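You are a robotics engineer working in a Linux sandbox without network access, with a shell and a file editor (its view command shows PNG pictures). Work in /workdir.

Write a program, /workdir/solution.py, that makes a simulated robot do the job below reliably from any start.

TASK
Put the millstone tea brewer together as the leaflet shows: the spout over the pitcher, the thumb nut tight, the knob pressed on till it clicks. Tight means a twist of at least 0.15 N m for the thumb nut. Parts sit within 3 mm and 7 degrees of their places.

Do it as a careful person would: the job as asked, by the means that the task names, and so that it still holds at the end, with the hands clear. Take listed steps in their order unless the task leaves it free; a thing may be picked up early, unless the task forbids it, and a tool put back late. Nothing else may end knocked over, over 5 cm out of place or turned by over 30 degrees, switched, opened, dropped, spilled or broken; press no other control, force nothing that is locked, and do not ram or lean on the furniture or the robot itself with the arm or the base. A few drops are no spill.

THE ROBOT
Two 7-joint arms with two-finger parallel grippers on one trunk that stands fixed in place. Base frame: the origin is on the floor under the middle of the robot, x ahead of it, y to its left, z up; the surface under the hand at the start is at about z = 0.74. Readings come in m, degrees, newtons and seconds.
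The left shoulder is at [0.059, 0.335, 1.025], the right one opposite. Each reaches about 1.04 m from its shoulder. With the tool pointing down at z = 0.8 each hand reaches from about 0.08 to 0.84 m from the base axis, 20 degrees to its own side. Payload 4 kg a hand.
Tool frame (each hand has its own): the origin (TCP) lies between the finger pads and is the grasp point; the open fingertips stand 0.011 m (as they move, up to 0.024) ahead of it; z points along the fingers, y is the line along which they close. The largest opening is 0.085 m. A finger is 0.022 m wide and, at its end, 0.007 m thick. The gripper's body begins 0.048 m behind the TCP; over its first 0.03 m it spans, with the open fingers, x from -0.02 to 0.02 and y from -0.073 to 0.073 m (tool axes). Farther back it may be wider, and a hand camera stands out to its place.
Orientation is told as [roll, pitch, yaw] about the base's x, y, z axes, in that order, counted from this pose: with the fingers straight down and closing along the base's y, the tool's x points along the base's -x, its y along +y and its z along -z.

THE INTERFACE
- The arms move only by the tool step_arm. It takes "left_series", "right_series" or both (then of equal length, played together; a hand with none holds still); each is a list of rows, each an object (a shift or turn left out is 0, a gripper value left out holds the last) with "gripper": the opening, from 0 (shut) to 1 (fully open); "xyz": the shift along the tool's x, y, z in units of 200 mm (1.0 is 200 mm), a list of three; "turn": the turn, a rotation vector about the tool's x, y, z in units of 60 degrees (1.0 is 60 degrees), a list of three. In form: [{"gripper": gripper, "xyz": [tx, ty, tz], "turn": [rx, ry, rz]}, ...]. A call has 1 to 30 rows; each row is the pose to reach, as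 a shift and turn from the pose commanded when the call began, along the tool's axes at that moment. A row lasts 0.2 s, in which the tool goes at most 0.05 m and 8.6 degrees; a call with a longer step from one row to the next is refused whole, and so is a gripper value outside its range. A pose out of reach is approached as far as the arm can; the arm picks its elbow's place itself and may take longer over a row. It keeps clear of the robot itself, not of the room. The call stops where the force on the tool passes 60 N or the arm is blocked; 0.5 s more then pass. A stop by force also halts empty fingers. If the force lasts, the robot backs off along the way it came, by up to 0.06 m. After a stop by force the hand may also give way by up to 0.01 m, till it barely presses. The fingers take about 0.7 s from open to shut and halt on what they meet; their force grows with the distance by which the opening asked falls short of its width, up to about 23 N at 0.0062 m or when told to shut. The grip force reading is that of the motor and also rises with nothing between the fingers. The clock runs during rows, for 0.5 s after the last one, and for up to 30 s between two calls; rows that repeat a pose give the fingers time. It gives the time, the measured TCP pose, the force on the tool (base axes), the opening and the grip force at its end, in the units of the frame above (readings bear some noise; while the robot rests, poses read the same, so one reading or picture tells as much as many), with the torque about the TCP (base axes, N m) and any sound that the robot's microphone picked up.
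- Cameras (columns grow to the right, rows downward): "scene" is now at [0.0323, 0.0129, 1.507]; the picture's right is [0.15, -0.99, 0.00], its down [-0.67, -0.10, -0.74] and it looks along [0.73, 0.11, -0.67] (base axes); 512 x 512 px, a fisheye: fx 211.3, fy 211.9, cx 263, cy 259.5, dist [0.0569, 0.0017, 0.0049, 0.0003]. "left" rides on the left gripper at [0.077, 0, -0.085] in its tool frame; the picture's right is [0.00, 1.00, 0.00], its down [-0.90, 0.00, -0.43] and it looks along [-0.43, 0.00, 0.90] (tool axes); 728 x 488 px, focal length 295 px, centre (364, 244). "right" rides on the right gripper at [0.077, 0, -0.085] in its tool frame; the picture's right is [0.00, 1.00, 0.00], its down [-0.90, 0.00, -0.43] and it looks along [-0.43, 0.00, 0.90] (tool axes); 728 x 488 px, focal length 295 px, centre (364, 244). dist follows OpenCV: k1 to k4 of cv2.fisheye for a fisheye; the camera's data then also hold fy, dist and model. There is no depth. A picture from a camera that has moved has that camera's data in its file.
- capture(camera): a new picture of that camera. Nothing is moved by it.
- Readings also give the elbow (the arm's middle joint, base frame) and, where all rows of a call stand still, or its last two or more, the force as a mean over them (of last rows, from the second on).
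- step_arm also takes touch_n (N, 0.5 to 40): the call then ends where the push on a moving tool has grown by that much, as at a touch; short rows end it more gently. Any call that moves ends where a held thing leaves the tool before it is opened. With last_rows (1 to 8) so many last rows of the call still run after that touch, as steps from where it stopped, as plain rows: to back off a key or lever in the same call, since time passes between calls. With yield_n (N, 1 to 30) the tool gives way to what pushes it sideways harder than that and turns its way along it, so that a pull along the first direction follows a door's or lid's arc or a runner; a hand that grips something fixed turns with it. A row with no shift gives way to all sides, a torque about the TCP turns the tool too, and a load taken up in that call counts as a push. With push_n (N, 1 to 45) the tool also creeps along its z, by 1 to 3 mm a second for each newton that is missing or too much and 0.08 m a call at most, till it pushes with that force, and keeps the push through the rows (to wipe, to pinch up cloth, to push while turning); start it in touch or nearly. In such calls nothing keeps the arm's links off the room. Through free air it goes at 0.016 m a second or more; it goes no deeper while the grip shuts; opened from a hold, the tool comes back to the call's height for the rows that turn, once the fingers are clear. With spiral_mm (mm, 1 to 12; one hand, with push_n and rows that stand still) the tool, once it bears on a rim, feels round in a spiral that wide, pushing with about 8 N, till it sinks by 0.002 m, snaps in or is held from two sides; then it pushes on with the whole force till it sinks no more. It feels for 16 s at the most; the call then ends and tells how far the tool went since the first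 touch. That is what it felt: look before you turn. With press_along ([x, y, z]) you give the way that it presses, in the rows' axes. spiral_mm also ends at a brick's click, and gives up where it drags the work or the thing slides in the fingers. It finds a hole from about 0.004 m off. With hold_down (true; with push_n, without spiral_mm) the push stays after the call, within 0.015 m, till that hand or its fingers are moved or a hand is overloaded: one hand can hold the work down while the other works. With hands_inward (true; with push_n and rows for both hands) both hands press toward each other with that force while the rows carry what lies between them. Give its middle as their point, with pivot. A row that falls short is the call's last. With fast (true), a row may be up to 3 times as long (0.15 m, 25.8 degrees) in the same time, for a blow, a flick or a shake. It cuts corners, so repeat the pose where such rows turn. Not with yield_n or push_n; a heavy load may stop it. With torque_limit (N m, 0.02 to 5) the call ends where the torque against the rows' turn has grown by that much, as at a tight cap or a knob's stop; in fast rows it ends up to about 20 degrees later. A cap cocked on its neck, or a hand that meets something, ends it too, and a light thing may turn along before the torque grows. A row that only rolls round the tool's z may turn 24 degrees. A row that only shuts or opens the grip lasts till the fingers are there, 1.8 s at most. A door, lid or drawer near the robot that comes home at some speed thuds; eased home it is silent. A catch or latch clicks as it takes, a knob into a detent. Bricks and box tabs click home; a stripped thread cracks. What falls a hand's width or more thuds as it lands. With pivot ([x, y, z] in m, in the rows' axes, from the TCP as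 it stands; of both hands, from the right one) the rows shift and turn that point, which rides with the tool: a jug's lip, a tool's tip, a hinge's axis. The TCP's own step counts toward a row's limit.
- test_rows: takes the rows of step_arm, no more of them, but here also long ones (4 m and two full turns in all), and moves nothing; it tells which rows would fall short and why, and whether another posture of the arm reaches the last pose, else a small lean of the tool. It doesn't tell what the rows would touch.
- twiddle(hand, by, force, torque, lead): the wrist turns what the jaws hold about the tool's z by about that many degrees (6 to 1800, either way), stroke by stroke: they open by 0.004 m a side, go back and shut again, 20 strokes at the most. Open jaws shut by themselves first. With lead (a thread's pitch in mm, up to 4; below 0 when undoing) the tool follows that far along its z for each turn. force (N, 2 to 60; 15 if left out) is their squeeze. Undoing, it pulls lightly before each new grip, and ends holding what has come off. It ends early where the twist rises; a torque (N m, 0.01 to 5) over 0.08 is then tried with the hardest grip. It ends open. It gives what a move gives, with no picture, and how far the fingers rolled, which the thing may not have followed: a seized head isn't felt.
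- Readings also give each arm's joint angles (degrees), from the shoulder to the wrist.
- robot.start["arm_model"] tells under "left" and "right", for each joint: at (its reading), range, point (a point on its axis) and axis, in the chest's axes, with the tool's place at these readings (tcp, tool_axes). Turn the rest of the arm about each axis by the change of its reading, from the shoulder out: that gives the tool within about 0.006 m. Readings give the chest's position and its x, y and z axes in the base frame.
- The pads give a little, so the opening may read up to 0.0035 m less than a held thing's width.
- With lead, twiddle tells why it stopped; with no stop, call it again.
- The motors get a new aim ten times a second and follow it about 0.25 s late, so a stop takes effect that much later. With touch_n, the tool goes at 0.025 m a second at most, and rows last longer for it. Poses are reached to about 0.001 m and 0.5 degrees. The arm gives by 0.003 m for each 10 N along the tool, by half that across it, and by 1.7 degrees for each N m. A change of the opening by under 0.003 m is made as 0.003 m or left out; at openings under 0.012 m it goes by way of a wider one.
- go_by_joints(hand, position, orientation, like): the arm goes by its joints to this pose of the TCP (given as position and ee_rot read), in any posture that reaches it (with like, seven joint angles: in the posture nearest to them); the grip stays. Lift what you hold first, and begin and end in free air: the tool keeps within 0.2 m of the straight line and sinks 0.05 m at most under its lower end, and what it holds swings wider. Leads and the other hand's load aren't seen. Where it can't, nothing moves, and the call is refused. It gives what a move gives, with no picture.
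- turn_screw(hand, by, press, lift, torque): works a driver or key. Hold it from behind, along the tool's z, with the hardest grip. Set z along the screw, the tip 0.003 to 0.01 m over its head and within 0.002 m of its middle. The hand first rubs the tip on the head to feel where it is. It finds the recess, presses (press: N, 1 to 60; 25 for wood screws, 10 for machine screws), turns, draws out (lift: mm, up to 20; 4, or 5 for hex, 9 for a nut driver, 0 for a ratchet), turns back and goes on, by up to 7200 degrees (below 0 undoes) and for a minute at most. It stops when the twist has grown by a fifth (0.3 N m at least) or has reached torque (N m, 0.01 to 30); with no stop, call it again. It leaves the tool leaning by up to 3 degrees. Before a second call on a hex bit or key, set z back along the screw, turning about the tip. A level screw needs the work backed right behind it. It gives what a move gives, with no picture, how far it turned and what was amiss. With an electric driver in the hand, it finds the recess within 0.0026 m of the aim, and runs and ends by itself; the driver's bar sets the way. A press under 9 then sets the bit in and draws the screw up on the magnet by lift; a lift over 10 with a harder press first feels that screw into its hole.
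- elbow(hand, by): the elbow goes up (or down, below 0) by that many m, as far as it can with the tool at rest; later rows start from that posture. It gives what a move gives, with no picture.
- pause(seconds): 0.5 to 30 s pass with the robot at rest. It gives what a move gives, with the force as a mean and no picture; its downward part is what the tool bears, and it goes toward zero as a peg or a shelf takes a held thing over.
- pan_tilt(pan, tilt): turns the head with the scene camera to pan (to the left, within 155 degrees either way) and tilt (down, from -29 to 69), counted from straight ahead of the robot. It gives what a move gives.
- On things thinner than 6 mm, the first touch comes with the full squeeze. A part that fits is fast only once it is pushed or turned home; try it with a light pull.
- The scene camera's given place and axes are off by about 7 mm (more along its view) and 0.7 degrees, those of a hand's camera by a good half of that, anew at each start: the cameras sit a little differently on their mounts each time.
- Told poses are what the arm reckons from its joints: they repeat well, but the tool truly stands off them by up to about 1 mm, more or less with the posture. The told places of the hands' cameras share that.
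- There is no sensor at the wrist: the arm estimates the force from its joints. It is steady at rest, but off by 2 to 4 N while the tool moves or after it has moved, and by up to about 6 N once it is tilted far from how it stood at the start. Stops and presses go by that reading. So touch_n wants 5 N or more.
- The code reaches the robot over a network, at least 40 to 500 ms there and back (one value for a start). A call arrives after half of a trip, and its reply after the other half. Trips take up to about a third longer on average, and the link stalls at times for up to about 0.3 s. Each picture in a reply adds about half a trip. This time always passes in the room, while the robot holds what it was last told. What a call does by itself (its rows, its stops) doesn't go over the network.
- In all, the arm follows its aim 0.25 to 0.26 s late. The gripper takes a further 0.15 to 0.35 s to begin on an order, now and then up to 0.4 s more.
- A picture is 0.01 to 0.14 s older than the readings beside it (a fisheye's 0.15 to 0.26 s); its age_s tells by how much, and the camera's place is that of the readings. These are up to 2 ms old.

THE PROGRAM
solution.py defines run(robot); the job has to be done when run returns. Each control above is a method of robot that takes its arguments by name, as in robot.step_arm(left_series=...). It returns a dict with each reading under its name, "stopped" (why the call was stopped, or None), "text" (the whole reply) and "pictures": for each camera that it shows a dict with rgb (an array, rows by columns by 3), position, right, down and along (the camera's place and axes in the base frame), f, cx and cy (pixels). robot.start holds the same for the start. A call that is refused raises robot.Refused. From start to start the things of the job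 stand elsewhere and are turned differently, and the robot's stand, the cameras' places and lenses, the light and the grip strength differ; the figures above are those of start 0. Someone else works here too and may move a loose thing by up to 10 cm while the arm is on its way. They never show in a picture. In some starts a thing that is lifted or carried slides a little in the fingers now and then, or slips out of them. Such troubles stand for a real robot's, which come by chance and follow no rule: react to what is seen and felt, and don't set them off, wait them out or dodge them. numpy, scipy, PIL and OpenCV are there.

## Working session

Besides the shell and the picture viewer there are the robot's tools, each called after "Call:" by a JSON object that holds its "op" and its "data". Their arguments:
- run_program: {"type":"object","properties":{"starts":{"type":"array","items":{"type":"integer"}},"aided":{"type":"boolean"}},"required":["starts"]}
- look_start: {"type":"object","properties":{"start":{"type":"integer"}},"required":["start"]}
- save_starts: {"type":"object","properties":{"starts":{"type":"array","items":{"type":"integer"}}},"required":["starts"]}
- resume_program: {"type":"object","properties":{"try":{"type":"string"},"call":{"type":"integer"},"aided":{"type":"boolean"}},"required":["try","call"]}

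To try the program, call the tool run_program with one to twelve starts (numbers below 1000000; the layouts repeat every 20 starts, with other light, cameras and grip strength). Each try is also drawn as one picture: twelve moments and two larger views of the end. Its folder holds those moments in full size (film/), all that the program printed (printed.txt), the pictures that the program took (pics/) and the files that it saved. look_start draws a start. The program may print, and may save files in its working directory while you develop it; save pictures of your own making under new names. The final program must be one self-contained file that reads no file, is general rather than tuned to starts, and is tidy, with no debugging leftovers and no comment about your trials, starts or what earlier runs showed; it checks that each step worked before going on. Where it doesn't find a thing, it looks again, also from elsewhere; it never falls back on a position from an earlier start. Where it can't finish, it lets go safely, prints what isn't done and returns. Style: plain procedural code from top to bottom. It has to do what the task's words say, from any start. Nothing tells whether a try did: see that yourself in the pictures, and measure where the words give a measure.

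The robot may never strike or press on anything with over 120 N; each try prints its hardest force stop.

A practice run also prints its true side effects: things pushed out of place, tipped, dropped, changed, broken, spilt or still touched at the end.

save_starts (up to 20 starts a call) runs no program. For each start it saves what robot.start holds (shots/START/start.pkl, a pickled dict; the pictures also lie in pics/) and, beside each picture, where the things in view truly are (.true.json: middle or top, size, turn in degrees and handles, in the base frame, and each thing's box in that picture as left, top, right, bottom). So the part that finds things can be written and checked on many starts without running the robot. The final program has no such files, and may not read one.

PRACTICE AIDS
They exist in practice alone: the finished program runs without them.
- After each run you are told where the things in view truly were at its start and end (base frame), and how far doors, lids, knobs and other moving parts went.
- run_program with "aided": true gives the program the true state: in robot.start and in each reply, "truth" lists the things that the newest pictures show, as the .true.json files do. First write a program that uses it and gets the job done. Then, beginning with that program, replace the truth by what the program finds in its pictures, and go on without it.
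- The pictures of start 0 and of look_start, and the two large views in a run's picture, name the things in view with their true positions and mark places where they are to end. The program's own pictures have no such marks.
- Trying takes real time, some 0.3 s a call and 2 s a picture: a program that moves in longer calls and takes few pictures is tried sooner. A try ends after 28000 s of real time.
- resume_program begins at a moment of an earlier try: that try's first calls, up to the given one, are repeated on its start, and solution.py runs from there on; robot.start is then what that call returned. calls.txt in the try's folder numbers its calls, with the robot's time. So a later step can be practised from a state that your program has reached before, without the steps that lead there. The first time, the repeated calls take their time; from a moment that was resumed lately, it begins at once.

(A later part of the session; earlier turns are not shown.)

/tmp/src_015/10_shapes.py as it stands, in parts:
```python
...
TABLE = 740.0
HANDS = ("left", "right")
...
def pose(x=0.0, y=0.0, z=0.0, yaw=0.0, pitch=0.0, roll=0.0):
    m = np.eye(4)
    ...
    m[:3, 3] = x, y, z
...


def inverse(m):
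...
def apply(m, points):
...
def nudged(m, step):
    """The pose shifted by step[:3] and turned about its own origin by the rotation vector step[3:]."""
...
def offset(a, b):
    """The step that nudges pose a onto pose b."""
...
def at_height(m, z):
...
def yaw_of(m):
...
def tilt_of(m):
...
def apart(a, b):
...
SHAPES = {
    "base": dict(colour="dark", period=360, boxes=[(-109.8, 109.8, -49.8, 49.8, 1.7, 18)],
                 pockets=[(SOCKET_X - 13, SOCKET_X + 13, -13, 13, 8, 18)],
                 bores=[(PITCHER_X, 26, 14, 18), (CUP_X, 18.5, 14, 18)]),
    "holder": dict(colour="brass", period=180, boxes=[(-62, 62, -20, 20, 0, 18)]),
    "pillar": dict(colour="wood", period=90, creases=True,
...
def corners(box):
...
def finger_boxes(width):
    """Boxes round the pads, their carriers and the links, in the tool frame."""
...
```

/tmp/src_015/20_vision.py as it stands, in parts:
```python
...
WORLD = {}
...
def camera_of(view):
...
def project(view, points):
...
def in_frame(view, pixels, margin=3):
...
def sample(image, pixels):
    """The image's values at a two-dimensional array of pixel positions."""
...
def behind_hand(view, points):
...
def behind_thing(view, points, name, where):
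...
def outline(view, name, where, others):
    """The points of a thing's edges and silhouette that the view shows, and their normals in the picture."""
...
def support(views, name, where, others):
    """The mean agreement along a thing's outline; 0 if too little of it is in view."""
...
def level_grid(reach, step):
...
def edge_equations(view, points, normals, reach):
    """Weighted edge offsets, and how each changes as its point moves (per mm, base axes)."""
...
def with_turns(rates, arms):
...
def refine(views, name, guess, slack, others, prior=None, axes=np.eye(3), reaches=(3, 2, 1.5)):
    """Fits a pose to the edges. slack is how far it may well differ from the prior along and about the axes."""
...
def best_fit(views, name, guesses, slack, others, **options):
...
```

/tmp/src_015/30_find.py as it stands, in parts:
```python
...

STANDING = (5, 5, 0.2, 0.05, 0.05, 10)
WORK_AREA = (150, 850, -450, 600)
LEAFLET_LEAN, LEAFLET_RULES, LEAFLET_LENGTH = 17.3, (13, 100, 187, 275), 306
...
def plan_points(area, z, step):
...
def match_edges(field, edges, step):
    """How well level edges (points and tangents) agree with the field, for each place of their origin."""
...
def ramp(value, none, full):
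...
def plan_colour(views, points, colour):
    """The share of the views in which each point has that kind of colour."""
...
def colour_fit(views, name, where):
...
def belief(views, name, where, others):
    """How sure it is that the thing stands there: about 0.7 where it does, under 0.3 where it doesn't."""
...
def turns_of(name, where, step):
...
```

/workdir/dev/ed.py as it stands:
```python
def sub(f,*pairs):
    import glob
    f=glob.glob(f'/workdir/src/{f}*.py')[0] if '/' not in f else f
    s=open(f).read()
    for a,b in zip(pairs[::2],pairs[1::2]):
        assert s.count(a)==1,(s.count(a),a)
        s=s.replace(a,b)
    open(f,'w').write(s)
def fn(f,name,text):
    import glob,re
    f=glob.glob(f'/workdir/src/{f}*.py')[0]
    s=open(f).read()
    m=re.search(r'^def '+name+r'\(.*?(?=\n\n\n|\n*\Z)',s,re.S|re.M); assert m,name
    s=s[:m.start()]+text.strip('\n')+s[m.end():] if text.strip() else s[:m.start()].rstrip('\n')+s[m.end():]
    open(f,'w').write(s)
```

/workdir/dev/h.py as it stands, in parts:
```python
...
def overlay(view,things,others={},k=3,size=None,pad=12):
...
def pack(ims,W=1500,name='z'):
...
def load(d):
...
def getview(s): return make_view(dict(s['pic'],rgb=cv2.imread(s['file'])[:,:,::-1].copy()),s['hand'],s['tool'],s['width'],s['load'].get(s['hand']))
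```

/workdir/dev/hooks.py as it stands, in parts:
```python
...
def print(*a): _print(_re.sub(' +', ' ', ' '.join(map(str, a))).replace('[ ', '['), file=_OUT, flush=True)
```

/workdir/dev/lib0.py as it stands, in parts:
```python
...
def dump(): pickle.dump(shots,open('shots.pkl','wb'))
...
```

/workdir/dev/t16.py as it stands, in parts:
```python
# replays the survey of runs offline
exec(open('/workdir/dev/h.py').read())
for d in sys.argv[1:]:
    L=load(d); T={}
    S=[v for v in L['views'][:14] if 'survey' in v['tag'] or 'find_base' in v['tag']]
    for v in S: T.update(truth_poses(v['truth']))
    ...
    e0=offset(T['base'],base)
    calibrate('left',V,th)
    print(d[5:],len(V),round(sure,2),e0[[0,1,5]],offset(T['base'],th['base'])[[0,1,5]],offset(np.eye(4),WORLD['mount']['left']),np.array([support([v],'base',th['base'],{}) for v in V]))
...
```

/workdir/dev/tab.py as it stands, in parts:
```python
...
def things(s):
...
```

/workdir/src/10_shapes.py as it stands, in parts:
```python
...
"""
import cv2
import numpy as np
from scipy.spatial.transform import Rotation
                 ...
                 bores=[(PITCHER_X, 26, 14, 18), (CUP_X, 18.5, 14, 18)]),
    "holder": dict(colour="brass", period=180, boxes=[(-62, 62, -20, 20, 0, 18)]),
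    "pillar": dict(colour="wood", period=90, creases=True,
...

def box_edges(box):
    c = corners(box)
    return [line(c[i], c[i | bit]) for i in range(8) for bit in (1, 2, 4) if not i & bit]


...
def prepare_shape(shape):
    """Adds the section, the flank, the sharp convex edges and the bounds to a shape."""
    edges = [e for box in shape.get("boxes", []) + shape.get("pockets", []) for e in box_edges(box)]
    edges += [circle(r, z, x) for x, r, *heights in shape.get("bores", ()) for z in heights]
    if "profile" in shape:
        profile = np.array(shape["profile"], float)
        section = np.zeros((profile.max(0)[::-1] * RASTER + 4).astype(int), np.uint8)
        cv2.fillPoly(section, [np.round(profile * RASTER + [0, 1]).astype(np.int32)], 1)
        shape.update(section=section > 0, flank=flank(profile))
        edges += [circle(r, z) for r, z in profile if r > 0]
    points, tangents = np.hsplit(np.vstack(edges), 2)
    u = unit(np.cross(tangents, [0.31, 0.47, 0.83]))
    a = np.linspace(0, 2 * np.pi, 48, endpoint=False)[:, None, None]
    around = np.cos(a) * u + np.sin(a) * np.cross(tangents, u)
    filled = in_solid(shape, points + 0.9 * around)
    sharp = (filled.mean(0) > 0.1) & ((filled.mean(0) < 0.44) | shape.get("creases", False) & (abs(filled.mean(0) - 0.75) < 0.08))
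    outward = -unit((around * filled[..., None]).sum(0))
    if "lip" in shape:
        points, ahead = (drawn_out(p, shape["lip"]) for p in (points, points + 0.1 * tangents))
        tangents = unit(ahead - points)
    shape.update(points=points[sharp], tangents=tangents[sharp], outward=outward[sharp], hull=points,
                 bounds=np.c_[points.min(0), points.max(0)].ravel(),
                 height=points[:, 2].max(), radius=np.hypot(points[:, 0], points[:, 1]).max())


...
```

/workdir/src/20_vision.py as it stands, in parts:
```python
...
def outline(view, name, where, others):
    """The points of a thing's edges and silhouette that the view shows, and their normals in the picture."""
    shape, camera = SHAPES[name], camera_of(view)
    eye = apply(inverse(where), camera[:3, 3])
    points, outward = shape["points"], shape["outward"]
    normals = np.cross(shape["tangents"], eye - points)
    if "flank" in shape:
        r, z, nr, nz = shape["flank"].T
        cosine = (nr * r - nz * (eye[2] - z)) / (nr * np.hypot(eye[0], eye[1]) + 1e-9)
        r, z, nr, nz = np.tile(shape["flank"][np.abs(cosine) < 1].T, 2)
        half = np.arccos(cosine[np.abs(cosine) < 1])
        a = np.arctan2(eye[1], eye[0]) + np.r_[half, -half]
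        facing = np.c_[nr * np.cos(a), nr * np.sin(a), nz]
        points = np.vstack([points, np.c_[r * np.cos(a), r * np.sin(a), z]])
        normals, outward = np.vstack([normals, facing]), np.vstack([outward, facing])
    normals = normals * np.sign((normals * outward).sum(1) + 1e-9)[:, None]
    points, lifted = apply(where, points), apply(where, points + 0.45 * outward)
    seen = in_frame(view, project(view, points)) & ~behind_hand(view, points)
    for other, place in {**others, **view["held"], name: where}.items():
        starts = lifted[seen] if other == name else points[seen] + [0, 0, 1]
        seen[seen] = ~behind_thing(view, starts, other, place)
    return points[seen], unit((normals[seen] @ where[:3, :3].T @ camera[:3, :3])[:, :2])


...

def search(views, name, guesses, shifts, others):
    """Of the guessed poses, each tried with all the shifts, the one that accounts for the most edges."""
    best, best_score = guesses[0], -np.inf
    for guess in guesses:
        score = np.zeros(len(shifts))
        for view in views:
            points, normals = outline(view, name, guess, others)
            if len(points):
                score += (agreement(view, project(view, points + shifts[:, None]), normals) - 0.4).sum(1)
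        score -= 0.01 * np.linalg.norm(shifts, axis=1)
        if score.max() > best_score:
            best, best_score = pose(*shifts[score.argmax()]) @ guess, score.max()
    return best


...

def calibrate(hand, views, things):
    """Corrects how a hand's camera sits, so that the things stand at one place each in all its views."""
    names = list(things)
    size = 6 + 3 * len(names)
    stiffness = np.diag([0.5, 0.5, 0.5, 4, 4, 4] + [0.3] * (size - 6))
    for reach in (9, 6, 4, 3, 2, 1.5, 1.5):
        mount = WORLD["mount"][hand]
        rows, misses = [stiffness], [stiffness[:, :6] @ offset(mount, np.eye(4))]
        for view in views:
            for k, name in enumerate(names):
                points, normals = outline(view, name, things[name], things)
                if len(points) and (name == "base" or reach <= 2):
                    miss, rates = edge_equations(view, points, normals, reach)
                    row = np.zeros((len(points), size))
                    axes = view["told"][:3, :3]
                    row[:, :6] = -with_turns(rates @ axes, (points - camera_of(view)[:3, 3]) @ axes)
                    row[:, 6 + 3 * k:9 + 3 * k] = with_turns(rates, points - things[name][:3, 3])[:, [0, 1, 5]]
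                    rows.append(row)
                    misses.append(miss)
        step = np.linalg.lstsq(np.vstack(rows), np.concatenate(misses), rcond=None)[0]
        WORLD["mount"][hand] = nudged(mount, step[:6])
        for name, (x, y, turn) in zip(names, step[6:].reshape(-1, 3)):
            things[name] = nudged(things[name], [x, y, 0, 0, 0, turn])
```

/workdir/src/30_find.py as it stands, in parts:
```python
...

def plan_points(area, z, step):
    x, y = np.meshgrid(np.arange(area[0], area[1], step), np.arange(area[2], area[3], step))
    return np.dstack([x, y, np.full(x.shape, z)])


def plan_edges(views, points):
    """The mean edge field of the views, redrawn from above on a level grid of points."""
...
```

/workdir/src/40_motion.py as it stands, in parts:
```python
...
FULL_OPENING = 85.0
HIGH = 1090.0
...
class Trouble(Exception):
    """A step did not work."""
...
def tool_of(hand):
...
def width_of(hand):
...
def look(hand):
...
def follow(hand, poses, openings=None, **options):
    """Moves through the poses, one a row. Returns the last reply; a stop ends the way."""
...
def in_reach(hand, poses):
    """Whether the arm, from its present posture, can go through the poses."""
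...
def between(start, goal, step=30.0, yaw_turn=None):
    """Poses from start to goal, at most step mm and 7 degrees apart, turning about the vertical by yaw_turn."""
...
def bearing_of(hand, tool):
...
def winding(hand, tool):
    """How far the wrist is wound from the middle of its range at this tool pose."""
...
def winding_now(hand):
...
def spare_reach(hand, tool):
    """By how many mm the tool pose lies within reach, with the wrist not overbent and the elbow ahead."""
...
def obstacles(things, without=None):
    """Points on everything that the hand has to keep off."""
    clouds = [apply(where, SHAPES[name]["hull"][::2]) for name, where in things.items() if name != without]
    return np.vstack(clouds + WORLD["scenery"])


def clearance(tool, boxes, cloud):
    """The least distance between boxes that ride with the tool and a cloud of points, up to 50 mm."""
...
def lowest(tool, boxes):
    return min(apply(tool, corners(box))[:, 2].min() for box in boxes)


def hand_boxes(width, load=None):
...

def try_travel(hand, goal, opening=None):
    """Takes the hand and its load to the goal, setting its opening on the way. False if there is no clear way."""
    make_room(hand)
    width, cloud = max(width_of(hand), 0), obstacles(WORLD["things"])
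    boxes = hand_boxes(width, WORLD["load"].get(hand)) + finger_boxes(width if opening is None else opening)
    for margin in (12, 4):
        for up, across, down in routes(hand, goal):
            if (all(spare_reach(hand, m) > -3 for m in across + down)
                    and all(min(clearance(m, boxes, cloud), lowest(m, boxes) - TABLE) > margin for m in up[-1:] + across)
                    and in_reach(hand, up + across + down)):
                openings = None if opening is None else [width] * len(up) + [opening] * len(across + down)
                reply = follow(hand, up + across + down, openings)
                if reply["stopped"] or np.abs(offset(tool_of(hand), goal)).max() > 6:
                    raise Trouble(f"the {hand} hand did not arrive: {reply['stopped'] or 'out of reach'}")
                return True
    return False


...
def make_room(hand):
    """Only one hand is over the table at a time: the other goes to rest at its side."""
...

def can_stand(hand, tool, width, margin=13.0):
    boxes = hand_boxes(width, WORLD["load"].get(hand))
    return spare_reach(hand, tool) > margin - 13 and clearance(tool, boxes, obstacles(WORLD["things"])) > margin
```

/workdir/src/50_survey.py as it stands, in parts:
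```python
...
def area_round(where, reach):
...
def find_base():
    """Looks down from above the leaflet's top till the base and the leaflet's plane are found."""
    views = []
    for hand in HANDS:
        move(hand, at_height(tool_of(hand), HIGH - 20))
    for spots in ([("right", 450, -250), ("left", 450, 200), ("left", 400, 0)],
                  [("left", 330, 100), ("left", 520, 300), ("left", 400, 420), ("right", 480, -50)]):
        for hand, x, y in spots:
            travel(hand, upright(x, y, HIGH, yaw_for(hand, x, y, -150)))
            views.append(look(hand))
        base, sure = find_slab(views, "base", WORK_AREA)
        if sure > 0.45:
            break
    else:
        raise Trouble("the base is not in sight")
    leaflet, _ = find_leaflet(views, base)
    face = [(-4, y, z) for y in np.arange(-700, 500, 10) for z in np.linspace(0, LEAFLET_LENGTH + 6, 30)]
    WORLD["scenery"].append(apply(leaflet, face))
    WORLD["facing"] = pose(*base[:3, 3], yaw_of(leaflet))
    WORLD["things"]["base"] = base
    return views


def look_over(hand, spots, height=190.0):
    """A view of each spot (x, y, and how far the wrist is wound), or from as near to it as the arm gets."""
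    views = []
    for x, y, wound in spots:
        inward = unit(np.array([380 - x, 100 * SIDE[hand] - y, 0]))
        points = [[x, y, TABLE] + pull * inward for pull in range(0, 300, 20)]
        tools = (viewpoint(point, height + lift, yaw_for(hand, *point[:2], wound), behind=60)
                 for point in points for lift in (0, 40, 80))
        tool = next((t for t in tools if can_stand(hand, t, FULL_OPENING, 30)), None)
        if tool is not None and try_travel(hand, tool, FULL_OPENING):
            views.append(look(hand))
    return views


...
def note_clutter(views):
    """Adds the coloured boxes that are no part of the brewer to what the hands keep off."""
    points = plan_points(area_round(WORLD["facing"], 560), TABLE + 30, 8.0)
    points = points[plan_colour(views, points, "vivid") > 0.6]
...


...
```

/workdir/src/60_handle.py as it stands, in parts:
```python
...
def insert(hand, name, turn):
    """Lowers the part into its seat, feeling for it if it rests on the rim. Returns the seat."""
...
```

View /workdir/pics/z.png

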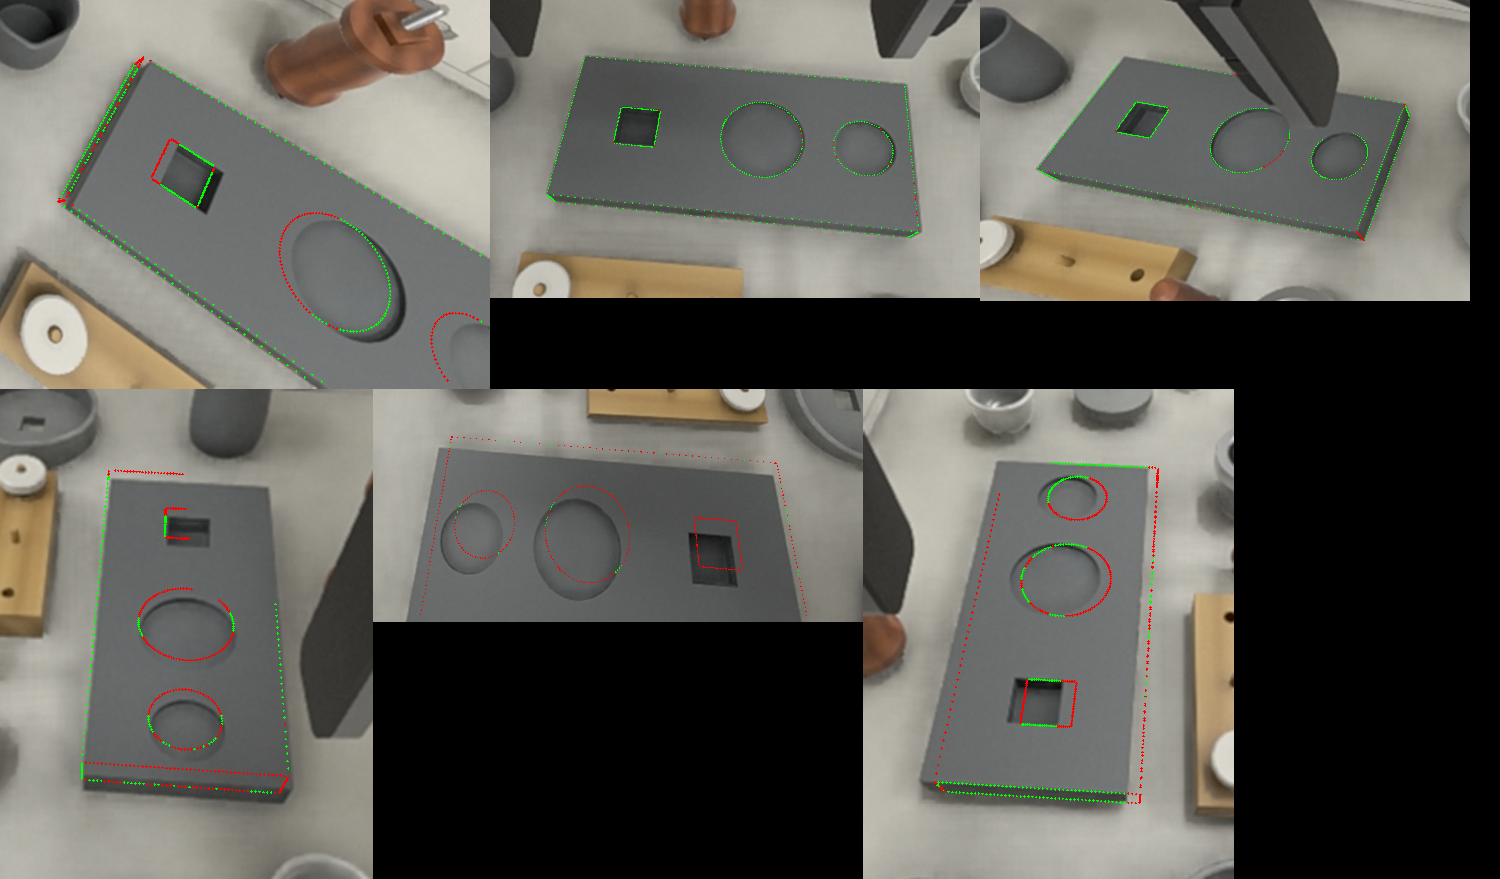

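```bash
cd /workdir && cat > /tmp/e.py <<'E'
import sys; sys.path.insert(0,'/workdir/dev')
from ed import *
fn('20','calibrate','''
def calibrate(hand, views, things):
    """Corrects how a hand's camera sits, so that the things stand at one place each in all its views."""
    names = list(things)
    size = 6 + 3 * len(names)
    stiffness = np.diag([0.5, 0.5, 0.5, 4, 4, 4] + [0.3] * (size - 6))
    for scope, reach in (22, 6), (12, 5), (6, 4), (0, 3), (0, 2), (0, 1.5), (0, 1.5):
        mount = WORLD["mount"][hand]
        rows, misses = [stiffness], [stiffness[:, :6] @ offset(mount, np.eye(4))]
        for view in views:
            for name in names if reach <= 2 else ["base"]:
                seen = things[name]
                if scope:
                    seen = search([view], name, turns_within(seen, 2, 1), level_grid(scope, 1.2), things)
                points, normals = outline(view, name, seen, things)
                if len(points):
                    miss, rates = edge_equations(view, points, normals, reach)
                    row, axes, k = np.zeros((len(points), size)), view["told"][:3, :3], 6 + 3 * names.index(name)
                    row[:, :6] = -with_turns(rates @ axes, (points - camera_of(view)[:3, 3]) @ axes)
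                    row[:, k:k + 3] = with_turns(rates, points - seen[:3, 3])[:, [0, 1, 5]]
                    rows.append(row)
                    misses.append(miss + row[:, k:k + 3] @ offset(things[name], seen)[[0, 1, 5]])
        step = np.linalg.lstsq(np.vstack(rows), np.concatenate(misses), rcond=None)[0]
        WORLD["mount"][hand] = nudged(mount, step[:6])
        for name, (x, y, turn) in zip(names, step[6:].reshape(-1, 3)):
            things[name] = nudged(things[name], [x, y, 0, 0, 0, turn])
''')
sub('20','''def search(''','''def turns_within(where, reach, step):
    """The pose turned about its own axis, by steps to both sides."""
    return [where @ pose(yaw=a) for a in sorted(np.arange(-reach, reach + 0.01, step), key=abs)]


def search(''')
E
python3 /tmp/e.py; time python3 dev/t16.py runs/017_* runs/015_*
```

```text
017_start15 6 0.83 [-5. -2. -1.] [-0.57 -0.1  -0.35] [ 3.12  1.3   0.72 -0.26  0.24  0.2 ] [0.78 0.87 0.8  0.83 0.86 0.82]
017_start16 6 0.82 [ 4. -5. -0.] [-0.28 -0.12  0.04] [ 4.07 -4.24  0.46  0.33  0.3  -0.11] [0.81 0.92 0.82 0.83 0.92 0.85]
017_start18 6 0.8 [-2. -3. -1.] [ 0.1   0.01 -0.37] [ 1.43 -2.53  3.93 -0.48  0.08 -0.33] [0.76 0.85 0.77 0.84 0.86 0.83]
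017_start2 6 0.79 [ 5.  3. -1.] [-0.92  0.25 -0.03] [-1.45 -6.02  0.33  0.15 -0.27 -0.2 ] [0.8  0.92 0.85 0.86 0.9  0.9 ]
017_start3 6 0.74 [-1.  1.  1.] [ 0.09 -0.05  0.01] [-0.42 -2.68  8.66 -0.07  0.15  0.15] [0.8  0.9  0.82 0.87 0.91 0.81]
017_start4 6 0.77 [-5. -1. -0.] [-0.19 -0.48 -0.03] [ 0.88  0.15  4.3  -0.3   0.32  0.3 ] [0.82 0.9  0.79 0.85 0.91 0.84]
017_start7 6 0.71 [-6.  8. -2.] [-0.95  0.51 -0.46] [-2.9   2.1   8.17 -0.32 -0.09 -0.16] [0.78 0.9  0.84 0.86 0.92 0.88]
017_start8 6 0.76 [ 0. -2.  1.] [-0.12  0.42  0.25] [ 1.95 -0.32  2.76 -0.23  0.05 -0.04] [0.76 0.85 0.78 0.83 0.85 0.79]
015_start0 6 0.76 [-6. -5.  0.] [-0.39 -0.07  0.03] [-0.66 -1.83 -5.38 -0.2   0.22 -0.04] [0.79 0.89 0.79 0.85 0.89 0.82]
015_start1 6 0.82 [2. 0. 1.] [-0.16  0.78  0.47] [ 1.42  0.96 -1.29  0.01 -0.27  0.29] [0.88 0.91 0.87 0.88 0.9  0.84]
015_start10 6 0.72 [-2. -2. -0.] [-0.73  0.    0.36] [ 0.24 -3.45 -9.83 -0.23  0.27 -0.06] [0.79 0.82 0.7  0.8  0.82 0.79]
015_start11 6 0.86 [4. 0. 1.] [ 0.57 -0.91  0.03] [ 1.63 -1.64  1.96  0.14  0.26  0.18] [0.82 0.9  0.84 0.91 0.89 0.84]
015_start12 6 0.79 [ 1. -6.  1.] [ 0.13 -0.44 -0.15] [ 2.46 -0.25 -1.92  0.06  0.24  0.11] [0.79 0.85 0.74 0.81 0.85 0.82]
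015_start13 6 0.79 [-1.  3.  0.] [-0.57 -0.15 -0.47] [-2.54  1.75  3.78  0.35  0.41 -0.22] [0.84 0.89 0.82 0.88 0.88 0.85]
015_start14 6 0.69 [-7. -5. -0.] [-0.41 -0.11  0.07] [ 0.27  5.95 11.96  0.22  0.07  0.43] [0.85 0.92 0.84 0.91 0.92 0.86]
015_start17 6 0.84 [-2.  4. -0.] [0.31 0.45 0.07] [-1.9  -0.67 -4.28 -0.23 -0.38 -0.66] [0.8  0.9  0.83 0.89 0.88 0.83]
015_start19 6 0.72 [-1.  2.  1.] [ 1.12 -0.4  -0.2 ] [-2.05 -2.72  5.07  0.11  0.08  0.19] [0.77 0.84 0.78 0.83 0.83 0.75]
015_start5 6 0.82 [-5.  2. -2.] [-0.04  0.34 -0.46] [-1.4   5.12 -0.62  0.3  -0.13  0.13] [0.79 0.88 0.76 0.88 0.88 0.8 ]
015_start6 6 0.85 [-6.  2.  1.] [-0.22  0.25 -0.  ] [-1.74  2.51  1.46 -0.06  0.36 -0.24] [0.8  0.91 0.8  0.9  0.91 0.85]
015_start9 6 0.83 [ 1.  0. -0.] [-0.23  0.3  -0.15] [-1.45  1.32  4.37  0.11 -0.14  0.16] [0.84 0.91 0.84 0.89 0.91 0.86]
real	0m48.169s
user	0m55.629s
sys	0m0.757s
```

```bash
cd /workdir && cat > /tmp/e.py <<'E'
import sys; sys.path.insert(0,'/workdir/dev')
from ed import *
fn('40','routes','''
def can_stand(hand, tool, boxes, cloud, margin=13.0):
    return (spare_reach(hand, tool) > margin - 15 and lowest(tool, boxes) > TABLE + margin
            and clearance(tool, boxes, cloud) > margin)


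def tracks(hand, goal, step):
    """Ways to the goal as seen from above: straight, or with the turn made on the spot, ever nearer to the robot."""
    start = tool_of(hand)
    turn = winding(hand, goal) + bearing_of(hand, goal) - winding_now(hand) - bearing_of(hand, start)
    yield [start] + between(start, goal, step, turn)
    for back in (0, 70, 140):
        via = (start[:3, 3] + goal[:3, 3]) / 2 - back * WORLD["facing"][:3, 0]
        a, b = (pose(*(via - m[:3, 3])) @ m for m in (start, goal))
        yield [start] + between(start, a, step) + between(a, b, step, turn) + between(b, goal, step)


def heights_along(hand, track, boxes, cloud, margin):
    """Heights that clear everything along a track, rising first and sinking last. A load is kept low."""
    ends, needed = (track[0][2, 3], track[-1][2, 3]), []
    for tool in track:
        levels = np.arange(min(ends) if hand in WORLD["load"] else tool[2, 3], HIGH + 20, 8)
        levels = [*levels, *np.arange(levels[0], min(ends), -8)]
        needed.append(next((z for z in levels if can_stand(hand, at_height(tool, z), boxes, cloud, margin)), np.inf))
    needed = np.max([needed, [ends[0]] + needed[:-1], needed[1:] + [ends[1]]], axis=0)
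    return np.minimum(np.maximum.accumulate(needed), np.maximum.accumulate(needed[::-1])[::-1])


def route(hand, goal, boxes):
    """The lowest clear way to the goal that the arm can follow, or None."""
    cloud, step = obstacles(WORLD["things"]), 20.0 if hand in WORLD["load"] else 35.0
    for margin in (12, 4):
        options = [(heights_along(hand, track, boxes, cloud, margin), track) for track in tracks(hand, goal, step)]
        for heights, track in sorted(options, key=lambda option: option[0].max() + 3 * len(option[1])):
            if heights.max() < np.inf:
                stops = [track[0], *map(at_height, track, heights), goal]
                way = [m for a, b in zip(stops, stops[1:]) if np.abs(offset(a, b)).max() > 0.01
                       for m in between(a, b, 1.3 * step)] or [goal]
                if in_reach(hand, way):
                    return way
    return None
''')
fn('40','try_travel','''
def try_travel(hand, goal, opening=None):
    """Takes the hand and its load to the goal, setting its opening on the way. False if there is no clear way."""
    make_room(hand)
    width = max(width_of(hand), 0)
    boxes = hand_boxes(width, WORLD["load"].get(hand)) + finger_boxes(width if opening is None else opening)
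    way = route(hand, goal, boxes)
    if way is None:
        return False
    early = sum(apart(m, tool_of(hand)) < 0.01 for m in way[:-1])
    reply = follow(hand, way, None if opening is None else [width] * early + [opening] * (len(way) - early))
    if reply["stopped"] or np.abs(offset(tool_of(hand), goal)).max() > 6:
        raise Trouble(f"the {hand} hand did not arrive: {reply['stopped'] or 'out of reach'}")
    return True
''')
s=open('/workdir/src/40_motion.py').read()
i=s.rindex('def can_stand(')
s=s[:i]+'''def look_from(hand, tools, opening=None, margin=13.0):
    """The view from the first of these tool poses that the hand can get to, in a list; empty if there is none."""
    boxes, cloud = hand_boxes(opening or width_of(hand), WORLD["load"].get(hand)), obstacles(WORLD["things"])
    for tool in islice((t for t in tools if can_stand(hand, t, boxes, cloud, margin)), 0, 9, 4):
        if try_travel(hand, tool, opening):
            return [look(hand)]
    return []
'''
open('/workdir/src/40_motion.py','w').write(s)
sub('10','import cv2\n','from itertools import islice\n\nimport cv2\n',
'''boxes=[(-62, 62, -20, 20, 0, 18)]),''','''boxes=[(-62, 62, -20, 20, 0, 18)], pegs=[(-50, 50, -3, 3, 18, 34)]),''',
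'''    shape.update(points=points[sharp], tangents=tangents[sharp], outward=outward[sharp], hull=points,
''','''    tops = [plan_points(box, box[5], 9.0).reshape(-1, 3) for box in shape.get("boxes", []) + shape.get("pegs", [])]
    shape.update(points=points[sharp], tangents=tangents[sharp], outward=outward[sharp], hull=points,
                 cloud=np.vstack([points[::2], *tops]),
''','''def box_edges(''','''def plan_points(area, z, step):
    x, y = np.meshgrid(np.arange(area[0], area[1], step), np.arange(area[2], area[3], step))
    return np.dstack([x, y, np.full(x.shape, z)])


def box_edges(''')
fn('30','plan_points','')
sub('40','SHAPES[name]["hull"][::2]','SHAPES[name]["cloud"]',
'''    return min(apply(tool, corners(box))[:, 2].min() for box in boxes)''','''    return tool[2, 3] + (np.reshape(boxes, (-1, 3, 2)) * tool[2, :3, None]).min(2).sum(1).min()''')
sub('50','''        tool = next((t for t in tools if can_stand(hand, t, FULL_OPENING, 30)), None)
        if tool is not None and try_travel(hand, tool, FULL_OPENING):
            views.append(look(hand))
''','''        views += look_from(hand, tools, FULL_OPENING, 30)
''')
E
python3 /tmp/e.py; cat > dev/t17.py <<'E'
# gathers the drop cases into one file
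exec(open('/workdir/dev/h.py').read())
C=[]
for d in sorted(glob.glob('runs/017_*')):
    L=load(d)
    S=[v for v in L['views'][:14] if 'survey' in v['tag'] or 'find_base' in v['tag']]
    WORLD['mount']={h:np.eye(4) for h in HANDS}
    V=[getview(v) for v in S if 'find_base' not in v['tag'] and v['hand']=='left']
    old=WORLD['things']['base']; th={'base':old}; calibrate('left',V,th)
    bad=apart(old,th['base'])>1.5
    for m in L['marks']:
        if m[0]=='drop' and m[3]:
            _,name,k,n,was,t,things=m; views=L['views'][k:k+n]
            if bad:
                W=[getview(v) for v in views]
                things={o:refine(W,o,search(W,o,[w],level_grid(7,1),{}),STANDING,{}) for o,w in things.items()}
            C.append(dict(d=d,name=name,views=views,was=was,t=t,things=things,mount=dict(WORLD['mount']),facing=WORLD['facing'],scenery=WORLD['scenery'][:4],spots=WORLD['spots']))
pickle.dump(C,open('drops.pkl','wb')); print(len(C),[len(c['views']) for c in C])
ims=[]
for i,c in enumerate(C):
    if c['t']['tilt']>3:
        WORLD['mount']=c['mount']; v=getview(c['views'][1]); p=project(v,1000*np.array(c['t']['centre'])).astype(int)
        m=cv2.getRectSubPix(v['rgb'][:,:,::-1].astype('u1'),(150,150),tuple(map(float,p)))[::-1,::-1].copy(); cv2.putText(m,f"{i} {c['name']} {c['t']['tilt']}",(2,12),0,.45,(0,0,255),1); ims.append(m)
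pack(ims)
E
python3 dev/t17.py
```

```text
71 [3, 3, 3, 3, 3, 3, 3, 3, 3, 3, 3, 3, 3, 3, 3, 3, 3, 3, 3, 3, 3, 3, 3, 3, 3, 3, 3, 3, 3, 3, 3, 3, 3, 3, 3, 3, 3, 3, 3, 3, 3, 3, 3, 3, 3, 3, 3, 3, 3, 3, 3, 3, 3, 3, 3, 3, 3, 3, 3, 3, 3, 3, 3, 3, 3, 3, 3, 3, 3, 3, 3]
```

View /workdir/pics/z.png

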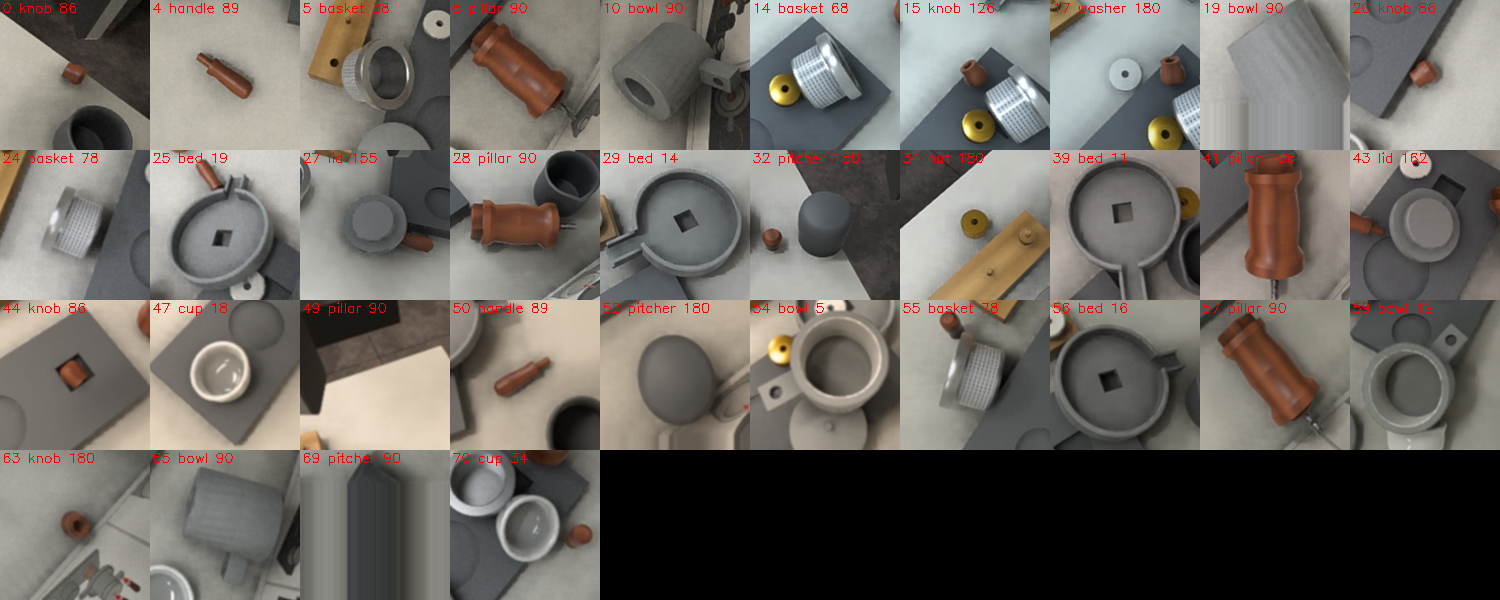

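```bash
cd /workdir && cat >> src/30_find.py <<'E'


def unexplained(view, things):
    """The view without the edges that the known things account for."""
    known = np.zeros(view["free"].shape, np.uint8)
    for name, where in things.items():
        col, row = np.round(project(view, outline(view, name, where, things)[0])).astype(int).T
        known[row, col] = 1
    field = view["field"] * view["free"] * (1 - cv2.dilate(known, np.ones((3, 3))))
    return dict(view, field=field, coarse=cv2.GaussianBlur(field[..., None].view(np.float32), (0, 0), 1.2) @ [1, 1j])


def attitudes(name, step=15):
    """The ways a part may lie, each with its middle at the origin."""
    return [pose(yaw=yaw, pitch=tilt) @ pose(z=-SHAPES[name]["height"] / 2) for tilt in range(0, 181, step)
            for yaw in np.linspace(0, 360, int(360 / step * np.sin(np.radians(tilt))) + 1, endpoint=False)]


def sightings(views, name, centre):
    """For each attitude, the best score and pose of a part whose middle lies in the cell round the centre."""
    steps = np.arange(-CELL / 2, CELL / 2, 2.5)
    middles = centre + np.stack(np.meshgrid(steps, steps, steps), -1).reshape(len(steps), -1, 3)
    views = [v for v in views if np.linalg.norm(camera_of(v)[:3, 3] - centre) < 420
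             and sample(v["free"], project(v, middles)).mean() > 0.3]
    if len(views) < 2:
        return []
    tint = ramp(plan_colour(views, middles, SHAPES[name]["colour"]), 0.1, 0.5)
    middles = middles[(tint > 0) & (middles[..., 2] > TABLE) & (apply(inverse(WORLD["leaflet"]), middles)[..., 0] < -6)]
    window, found = plan_points((-120, 121, -120, 121), 0, 2.0)[..., :2], []
    fields = [sample(v["coarse"].astype(np.complex64), project(v, centre) + window) for v in views]
    shifts = [(project(v, middles[None]) - project(v, centre)) / 2 + 60 for v in views]
    for attitude in attitudes(name) if len(middles) else ():
        score = 0
        for view, field, shift in zip(views, fields, shifts):
            points, normals = outline(view, name, pose(*centre) @ attitude, None)
            edges = np.c_[project(view, points) - project(view, centre), normals @ [[0, 0, 1], [0, -1, 0]]]
            score = score + sample(match_edges(field, edges, 2.0), shift)[0] / (len(views) + 0.5)
        found.append((score.max(), pose(*middles[score.argmax()]) @ attitude))
    return found


def find_fallen(views, name, area):
    """Enters a part that may lie in any way and on anything, if the views show it."""
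    things, shape = WORLD["things"], SHAPES[name]
    cloud, found = obstacles(things), []
    strange = [unexplained(view, things) for view in views]
    for x, y, _ in plan_points(area, 0, CELL).reshape(-1, 3) + CELL / 2:
        top = cloud[(np.abs(cloud[:, :2] - [x, y]).max(1) < CELL / 2) & (cloud[:, 2] < TABLE + 175), 2].max(initial=TABLE)
        for z in np.arange(TABLE, top + 30, CELL) + CELL / 2:
            found += sorted(sightings(strange, name, np.array([x, y, z])), key=lambda item: -item[0])[:8]
    found = [where for _, where in sorted(found, key=lambda item: -item[0])[:24]]
    fits = [refine(views, name, where, LOOSE, things, reaches=(4, 2.5)) for where in found]
    fits = sorted(fits, key=lambda where: -belief(strange, name, where, things))[:3]
    flips = [pose(), *(pose(z=shape["height"] + z, pitch=180) for z in (-6, 0, 6))]
    fits = [search(views, name, turns_of(name, where @ flip, 8), np.zeros((1, 3)), things) for where in fits for flip in flips]
    fits = [refine(views, name, where, LOOSE, things, reaches=(4, 2.5, 1.5)) for where in fits]
    fits = [where for where in fits if belief(strange, name, where, things) > 0.35]
    if fits:
        things[name] = search(views, name, fits, np.zeros((1, 3)), things)
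E
cat > /tmp/e.py <<'E'
import sys; sys.path.insert(0,'/workdir/dev')
from ed import *
sub('30','STANDING = (5, 5, 0.2, 0.05, 0.05, 10)\n','STANDING, LOOSE = (5, 5, 0.2, 0.05, 0.05, 10), (8, 8, 8, 20, 20, 20)\nCELL = 70.0\n')
sub('20','''    seen = in_frame(view, project(view, points)) & ~behind_hand(view, points)
    for other, place in {**others, **view["held"], name: where}.items():
        starts = lifted[seen] if other == name else points[seen] + [0, 0, 1]
        seen[seen] = ~behind_thing(view, starts, other, place)
''','''    seen = ~behind_thing(view, lifted, name, where)
    if others is not None:
        seen[seen] = in_frame(view, project(view, points[seen])) & ~behind_hand(view, points[seen])
        for other, place in {**others, **view["held"]}.items():
            if other != name:
                seen[seen] = ~behind_thing(view, points[seen] + [0, 0, 1], other, place)
''','''that the view shows, and their normals in the picture."""''','''that the view shows, and their normals in the picture.

    With None for the others, only the thing itself hides any of them.
    """''')
sub('50','''    WORLD["facing"] = pose(*base[:3, 3], yaw_of(leaflet))
''','''    WORLD.update(leaflet=leaflet, facing=pose(*base[:3, 3], yaw_of(leaflet)))
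''')
E
python3 /tmp/e.py; cat > dev/t18.py <<'E'
exec(open('/workdir/dev/h.py').read())
cv2.setNumThreads(1)
C=pickle.load(open('drops.pkl','rb')); ims=[]
for i in map(int,sys.argv[2:]):
    c=C[i]; n=c['name']; face=c['scenery'][1]
    WORLD.update(mount=c['mount'],things=dict(c['things']),scenery=c['scenery'],leaflet=pose(*face[0],yaw_of(c['facing']),LEAFLET_LEAN)@pose(4))
    V=[getview(v) for v in c['views']]; t=time.time(); th=WORLD['things']
    find_fallen(V,n,area_round(c['was'],174)); T=c['t']
    if n in th:
        w=th[n]; b=SHAPES[n]['bounds']
        print(i,n,'err',1000*np.array(T['centre'])-apply(w,(b[0::2]+b[1::2])/2*[n!='pitcher',1,1]),'tilt',T['tilt'],round(tilt_of(w)),'bel %.2f'%belief(V,n,w,th),round(time.time()-t),flush=True)
        ims+=[overlay(v,{n:w},th,size=160) for v in V]
    else: print(i,n,'MISSING',round(time.time()-t),flush=True)
pack(ims,name=sys.argv[1])
E
export OMP_NUM_THREADS=1 OPENBLAS_NUM_THREADS=1; (timeout 560 python3 dev/t18.py za 0 4 5 8 10 14 15 > /tmp/a.txt 2>&1 &  timeout 560 python3 dev/t18.py zb 20 24 25 27 28 32 > /tmp/b.txt 2>&1; wait); cat /tmp/a.txt /tmp/b.txt
```

```text
0 knob err [ 0.11  2.83 -1.06] tilt 86 11 bel 0.52 29
4 handle err [ 0.33  0.25 -1.15] tilt 89 91 bel 0.66 24
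5 basket err [-0.01 -0.5  -0.52] tilt 38 37 bel 0.70 38
8 pillar err [ 0.31 -0.13 -0.13] tilt 90 89 bel 0.56 76
10 bowl err [ 8.94 -5.4  18.99] tilt 90 90 bel 0.52 62
14 basket err [-0.32 -2.97 -1.33] tilt 68 62 bel 0.57 51
15 knob err [ 0.55  0.19 -0.33] tilt 126 128 bel 0.76 24
20 knob err [0.08 0.13 1.19] tilt 86 8 bel 0.51 23
24 basket err [161.6   41.34 -12.42] tilt 78 128 bel 0.39 46
25 bed err [-0.05 -0.17  0.03] tilt 19 18 bel 0.73 145
27 lid err [ 0.49 -0.37 -0.01] tilt 155 153 bel 0.65 40
28 pillar err [1.09 0.51 0.11] tilt 90 89 bel 0.66 72
32 pitcher err [1.   0.28 0.87] tilt 180 179 bel 0.71 48
```

```bash
cd /workdir && python3 -c "
import cv2,numpy as np
cv2.imwrite('pics/z.png',np.vstack([cv2.imread('pics/za.png'),cv2.imread('pics/zb.png')]))"
```

```text
(no output)
```

View /workdir/pics/z.png

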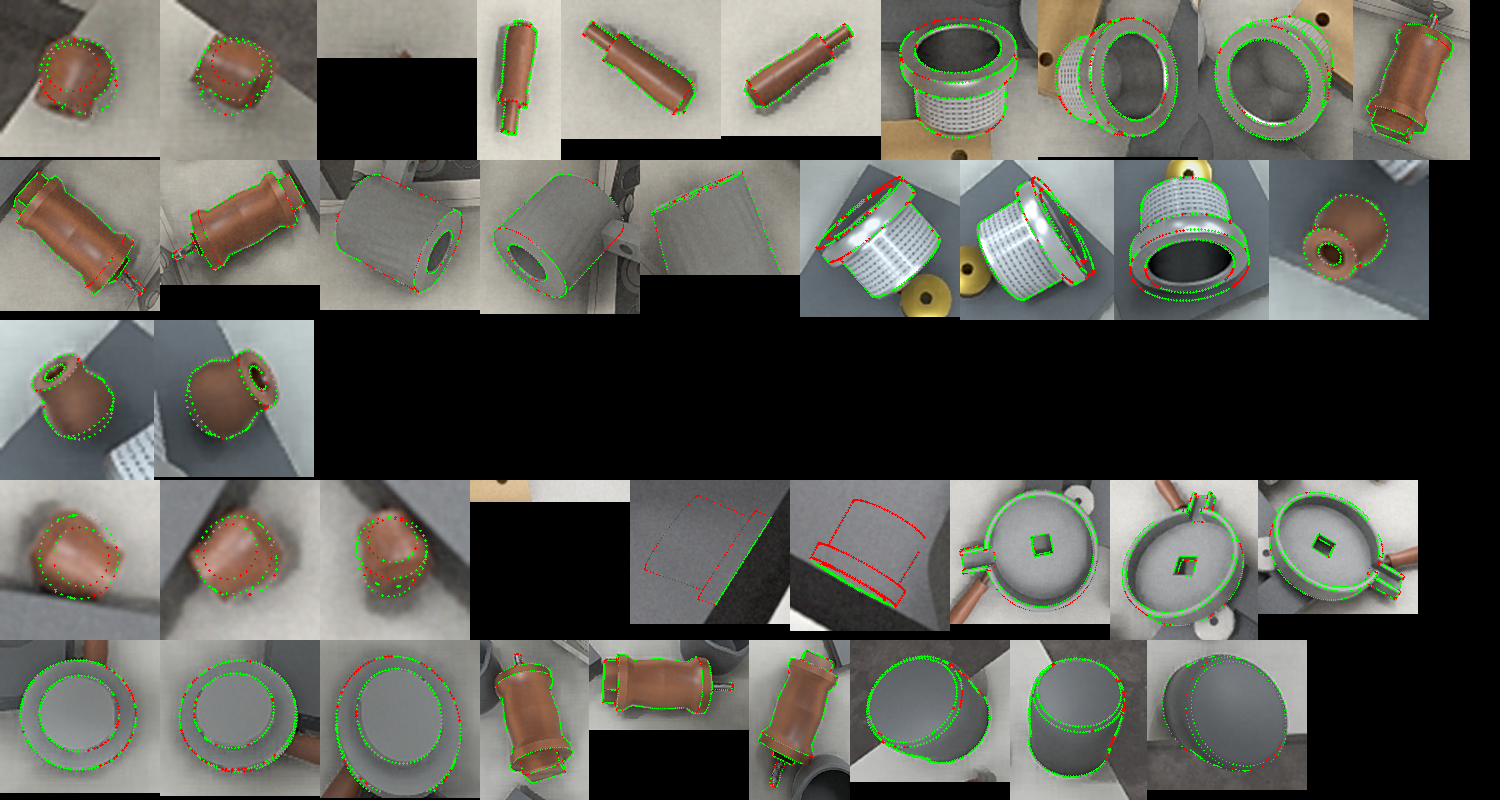

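```bash
cd /workdir && cat > /tmp/t.py <<'E'
exec(open('/workdir/dev/h.py').read())
C=pickle.load(open('drops.pkl','rb')); ims=[]
for i in (24,14,55,20,44,0,63):
    c=C[i]; n=c['name']; th=dict(c['things'])
    WORLD.update(mount=c['mount'],things=th)
    V=[getview(v) for v in c['views']]; T=c['t']
    G=[pose(*1000*np.array(T['centre']),a,T['tilt'])@pose(z=-SHAPES[n]['height']/2) for a in range(0,360,10)]
    w=best_fit(V,n,G,(.5,.5,.5,2,2,10),th)
    print(i,n,tilt_of(w),[round(support([v],n,w,th),2) for v in V],colour_fit(V,n,w),apply(w,SHAPES[n]['hull'])[:,2].min())
    ims+=[overlay(v,{n:w},th,size=210) for v in V]
pack(ims)
E
python3 /tmp/t.py
```

```text
24 basket 78.12120465099532 [np.float64(0.54), np.float64(0.37), np.float64(0.5)] 0.92402244 739.4414531345933
14 basket 68.19735017394898 [np.float64(0.64), np.float64(0.63), np.float64(0.69)] 0.8508701 752.4874057198615
55 basket 78.50972976459497 [np.float64(0.63), np.float64(0.45), np.float64(0.5)] 0.9262653 738.5503988505651
20 knob 86.38227699661405 [np.float64(0.46), np.float64(0.51), np.float64(0.53)] 0.9677421 739.1039190794556
44 knob 85.56036351131117 [np.float64(0.53), np.float64(0.55), np.float64(0.52)] 0.9677421 746.2741078645723
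0 knob 85.67411219505681 [np.float64(0.58), np.float64(0.59), np.float64(0.0)] 0.94958687 739.2828526219197
63 knob 178.81755836999005 [np.float64(0.6), np.float64(0.74), np.float64(0.72)] 0.9584423 739.9475946587318
```

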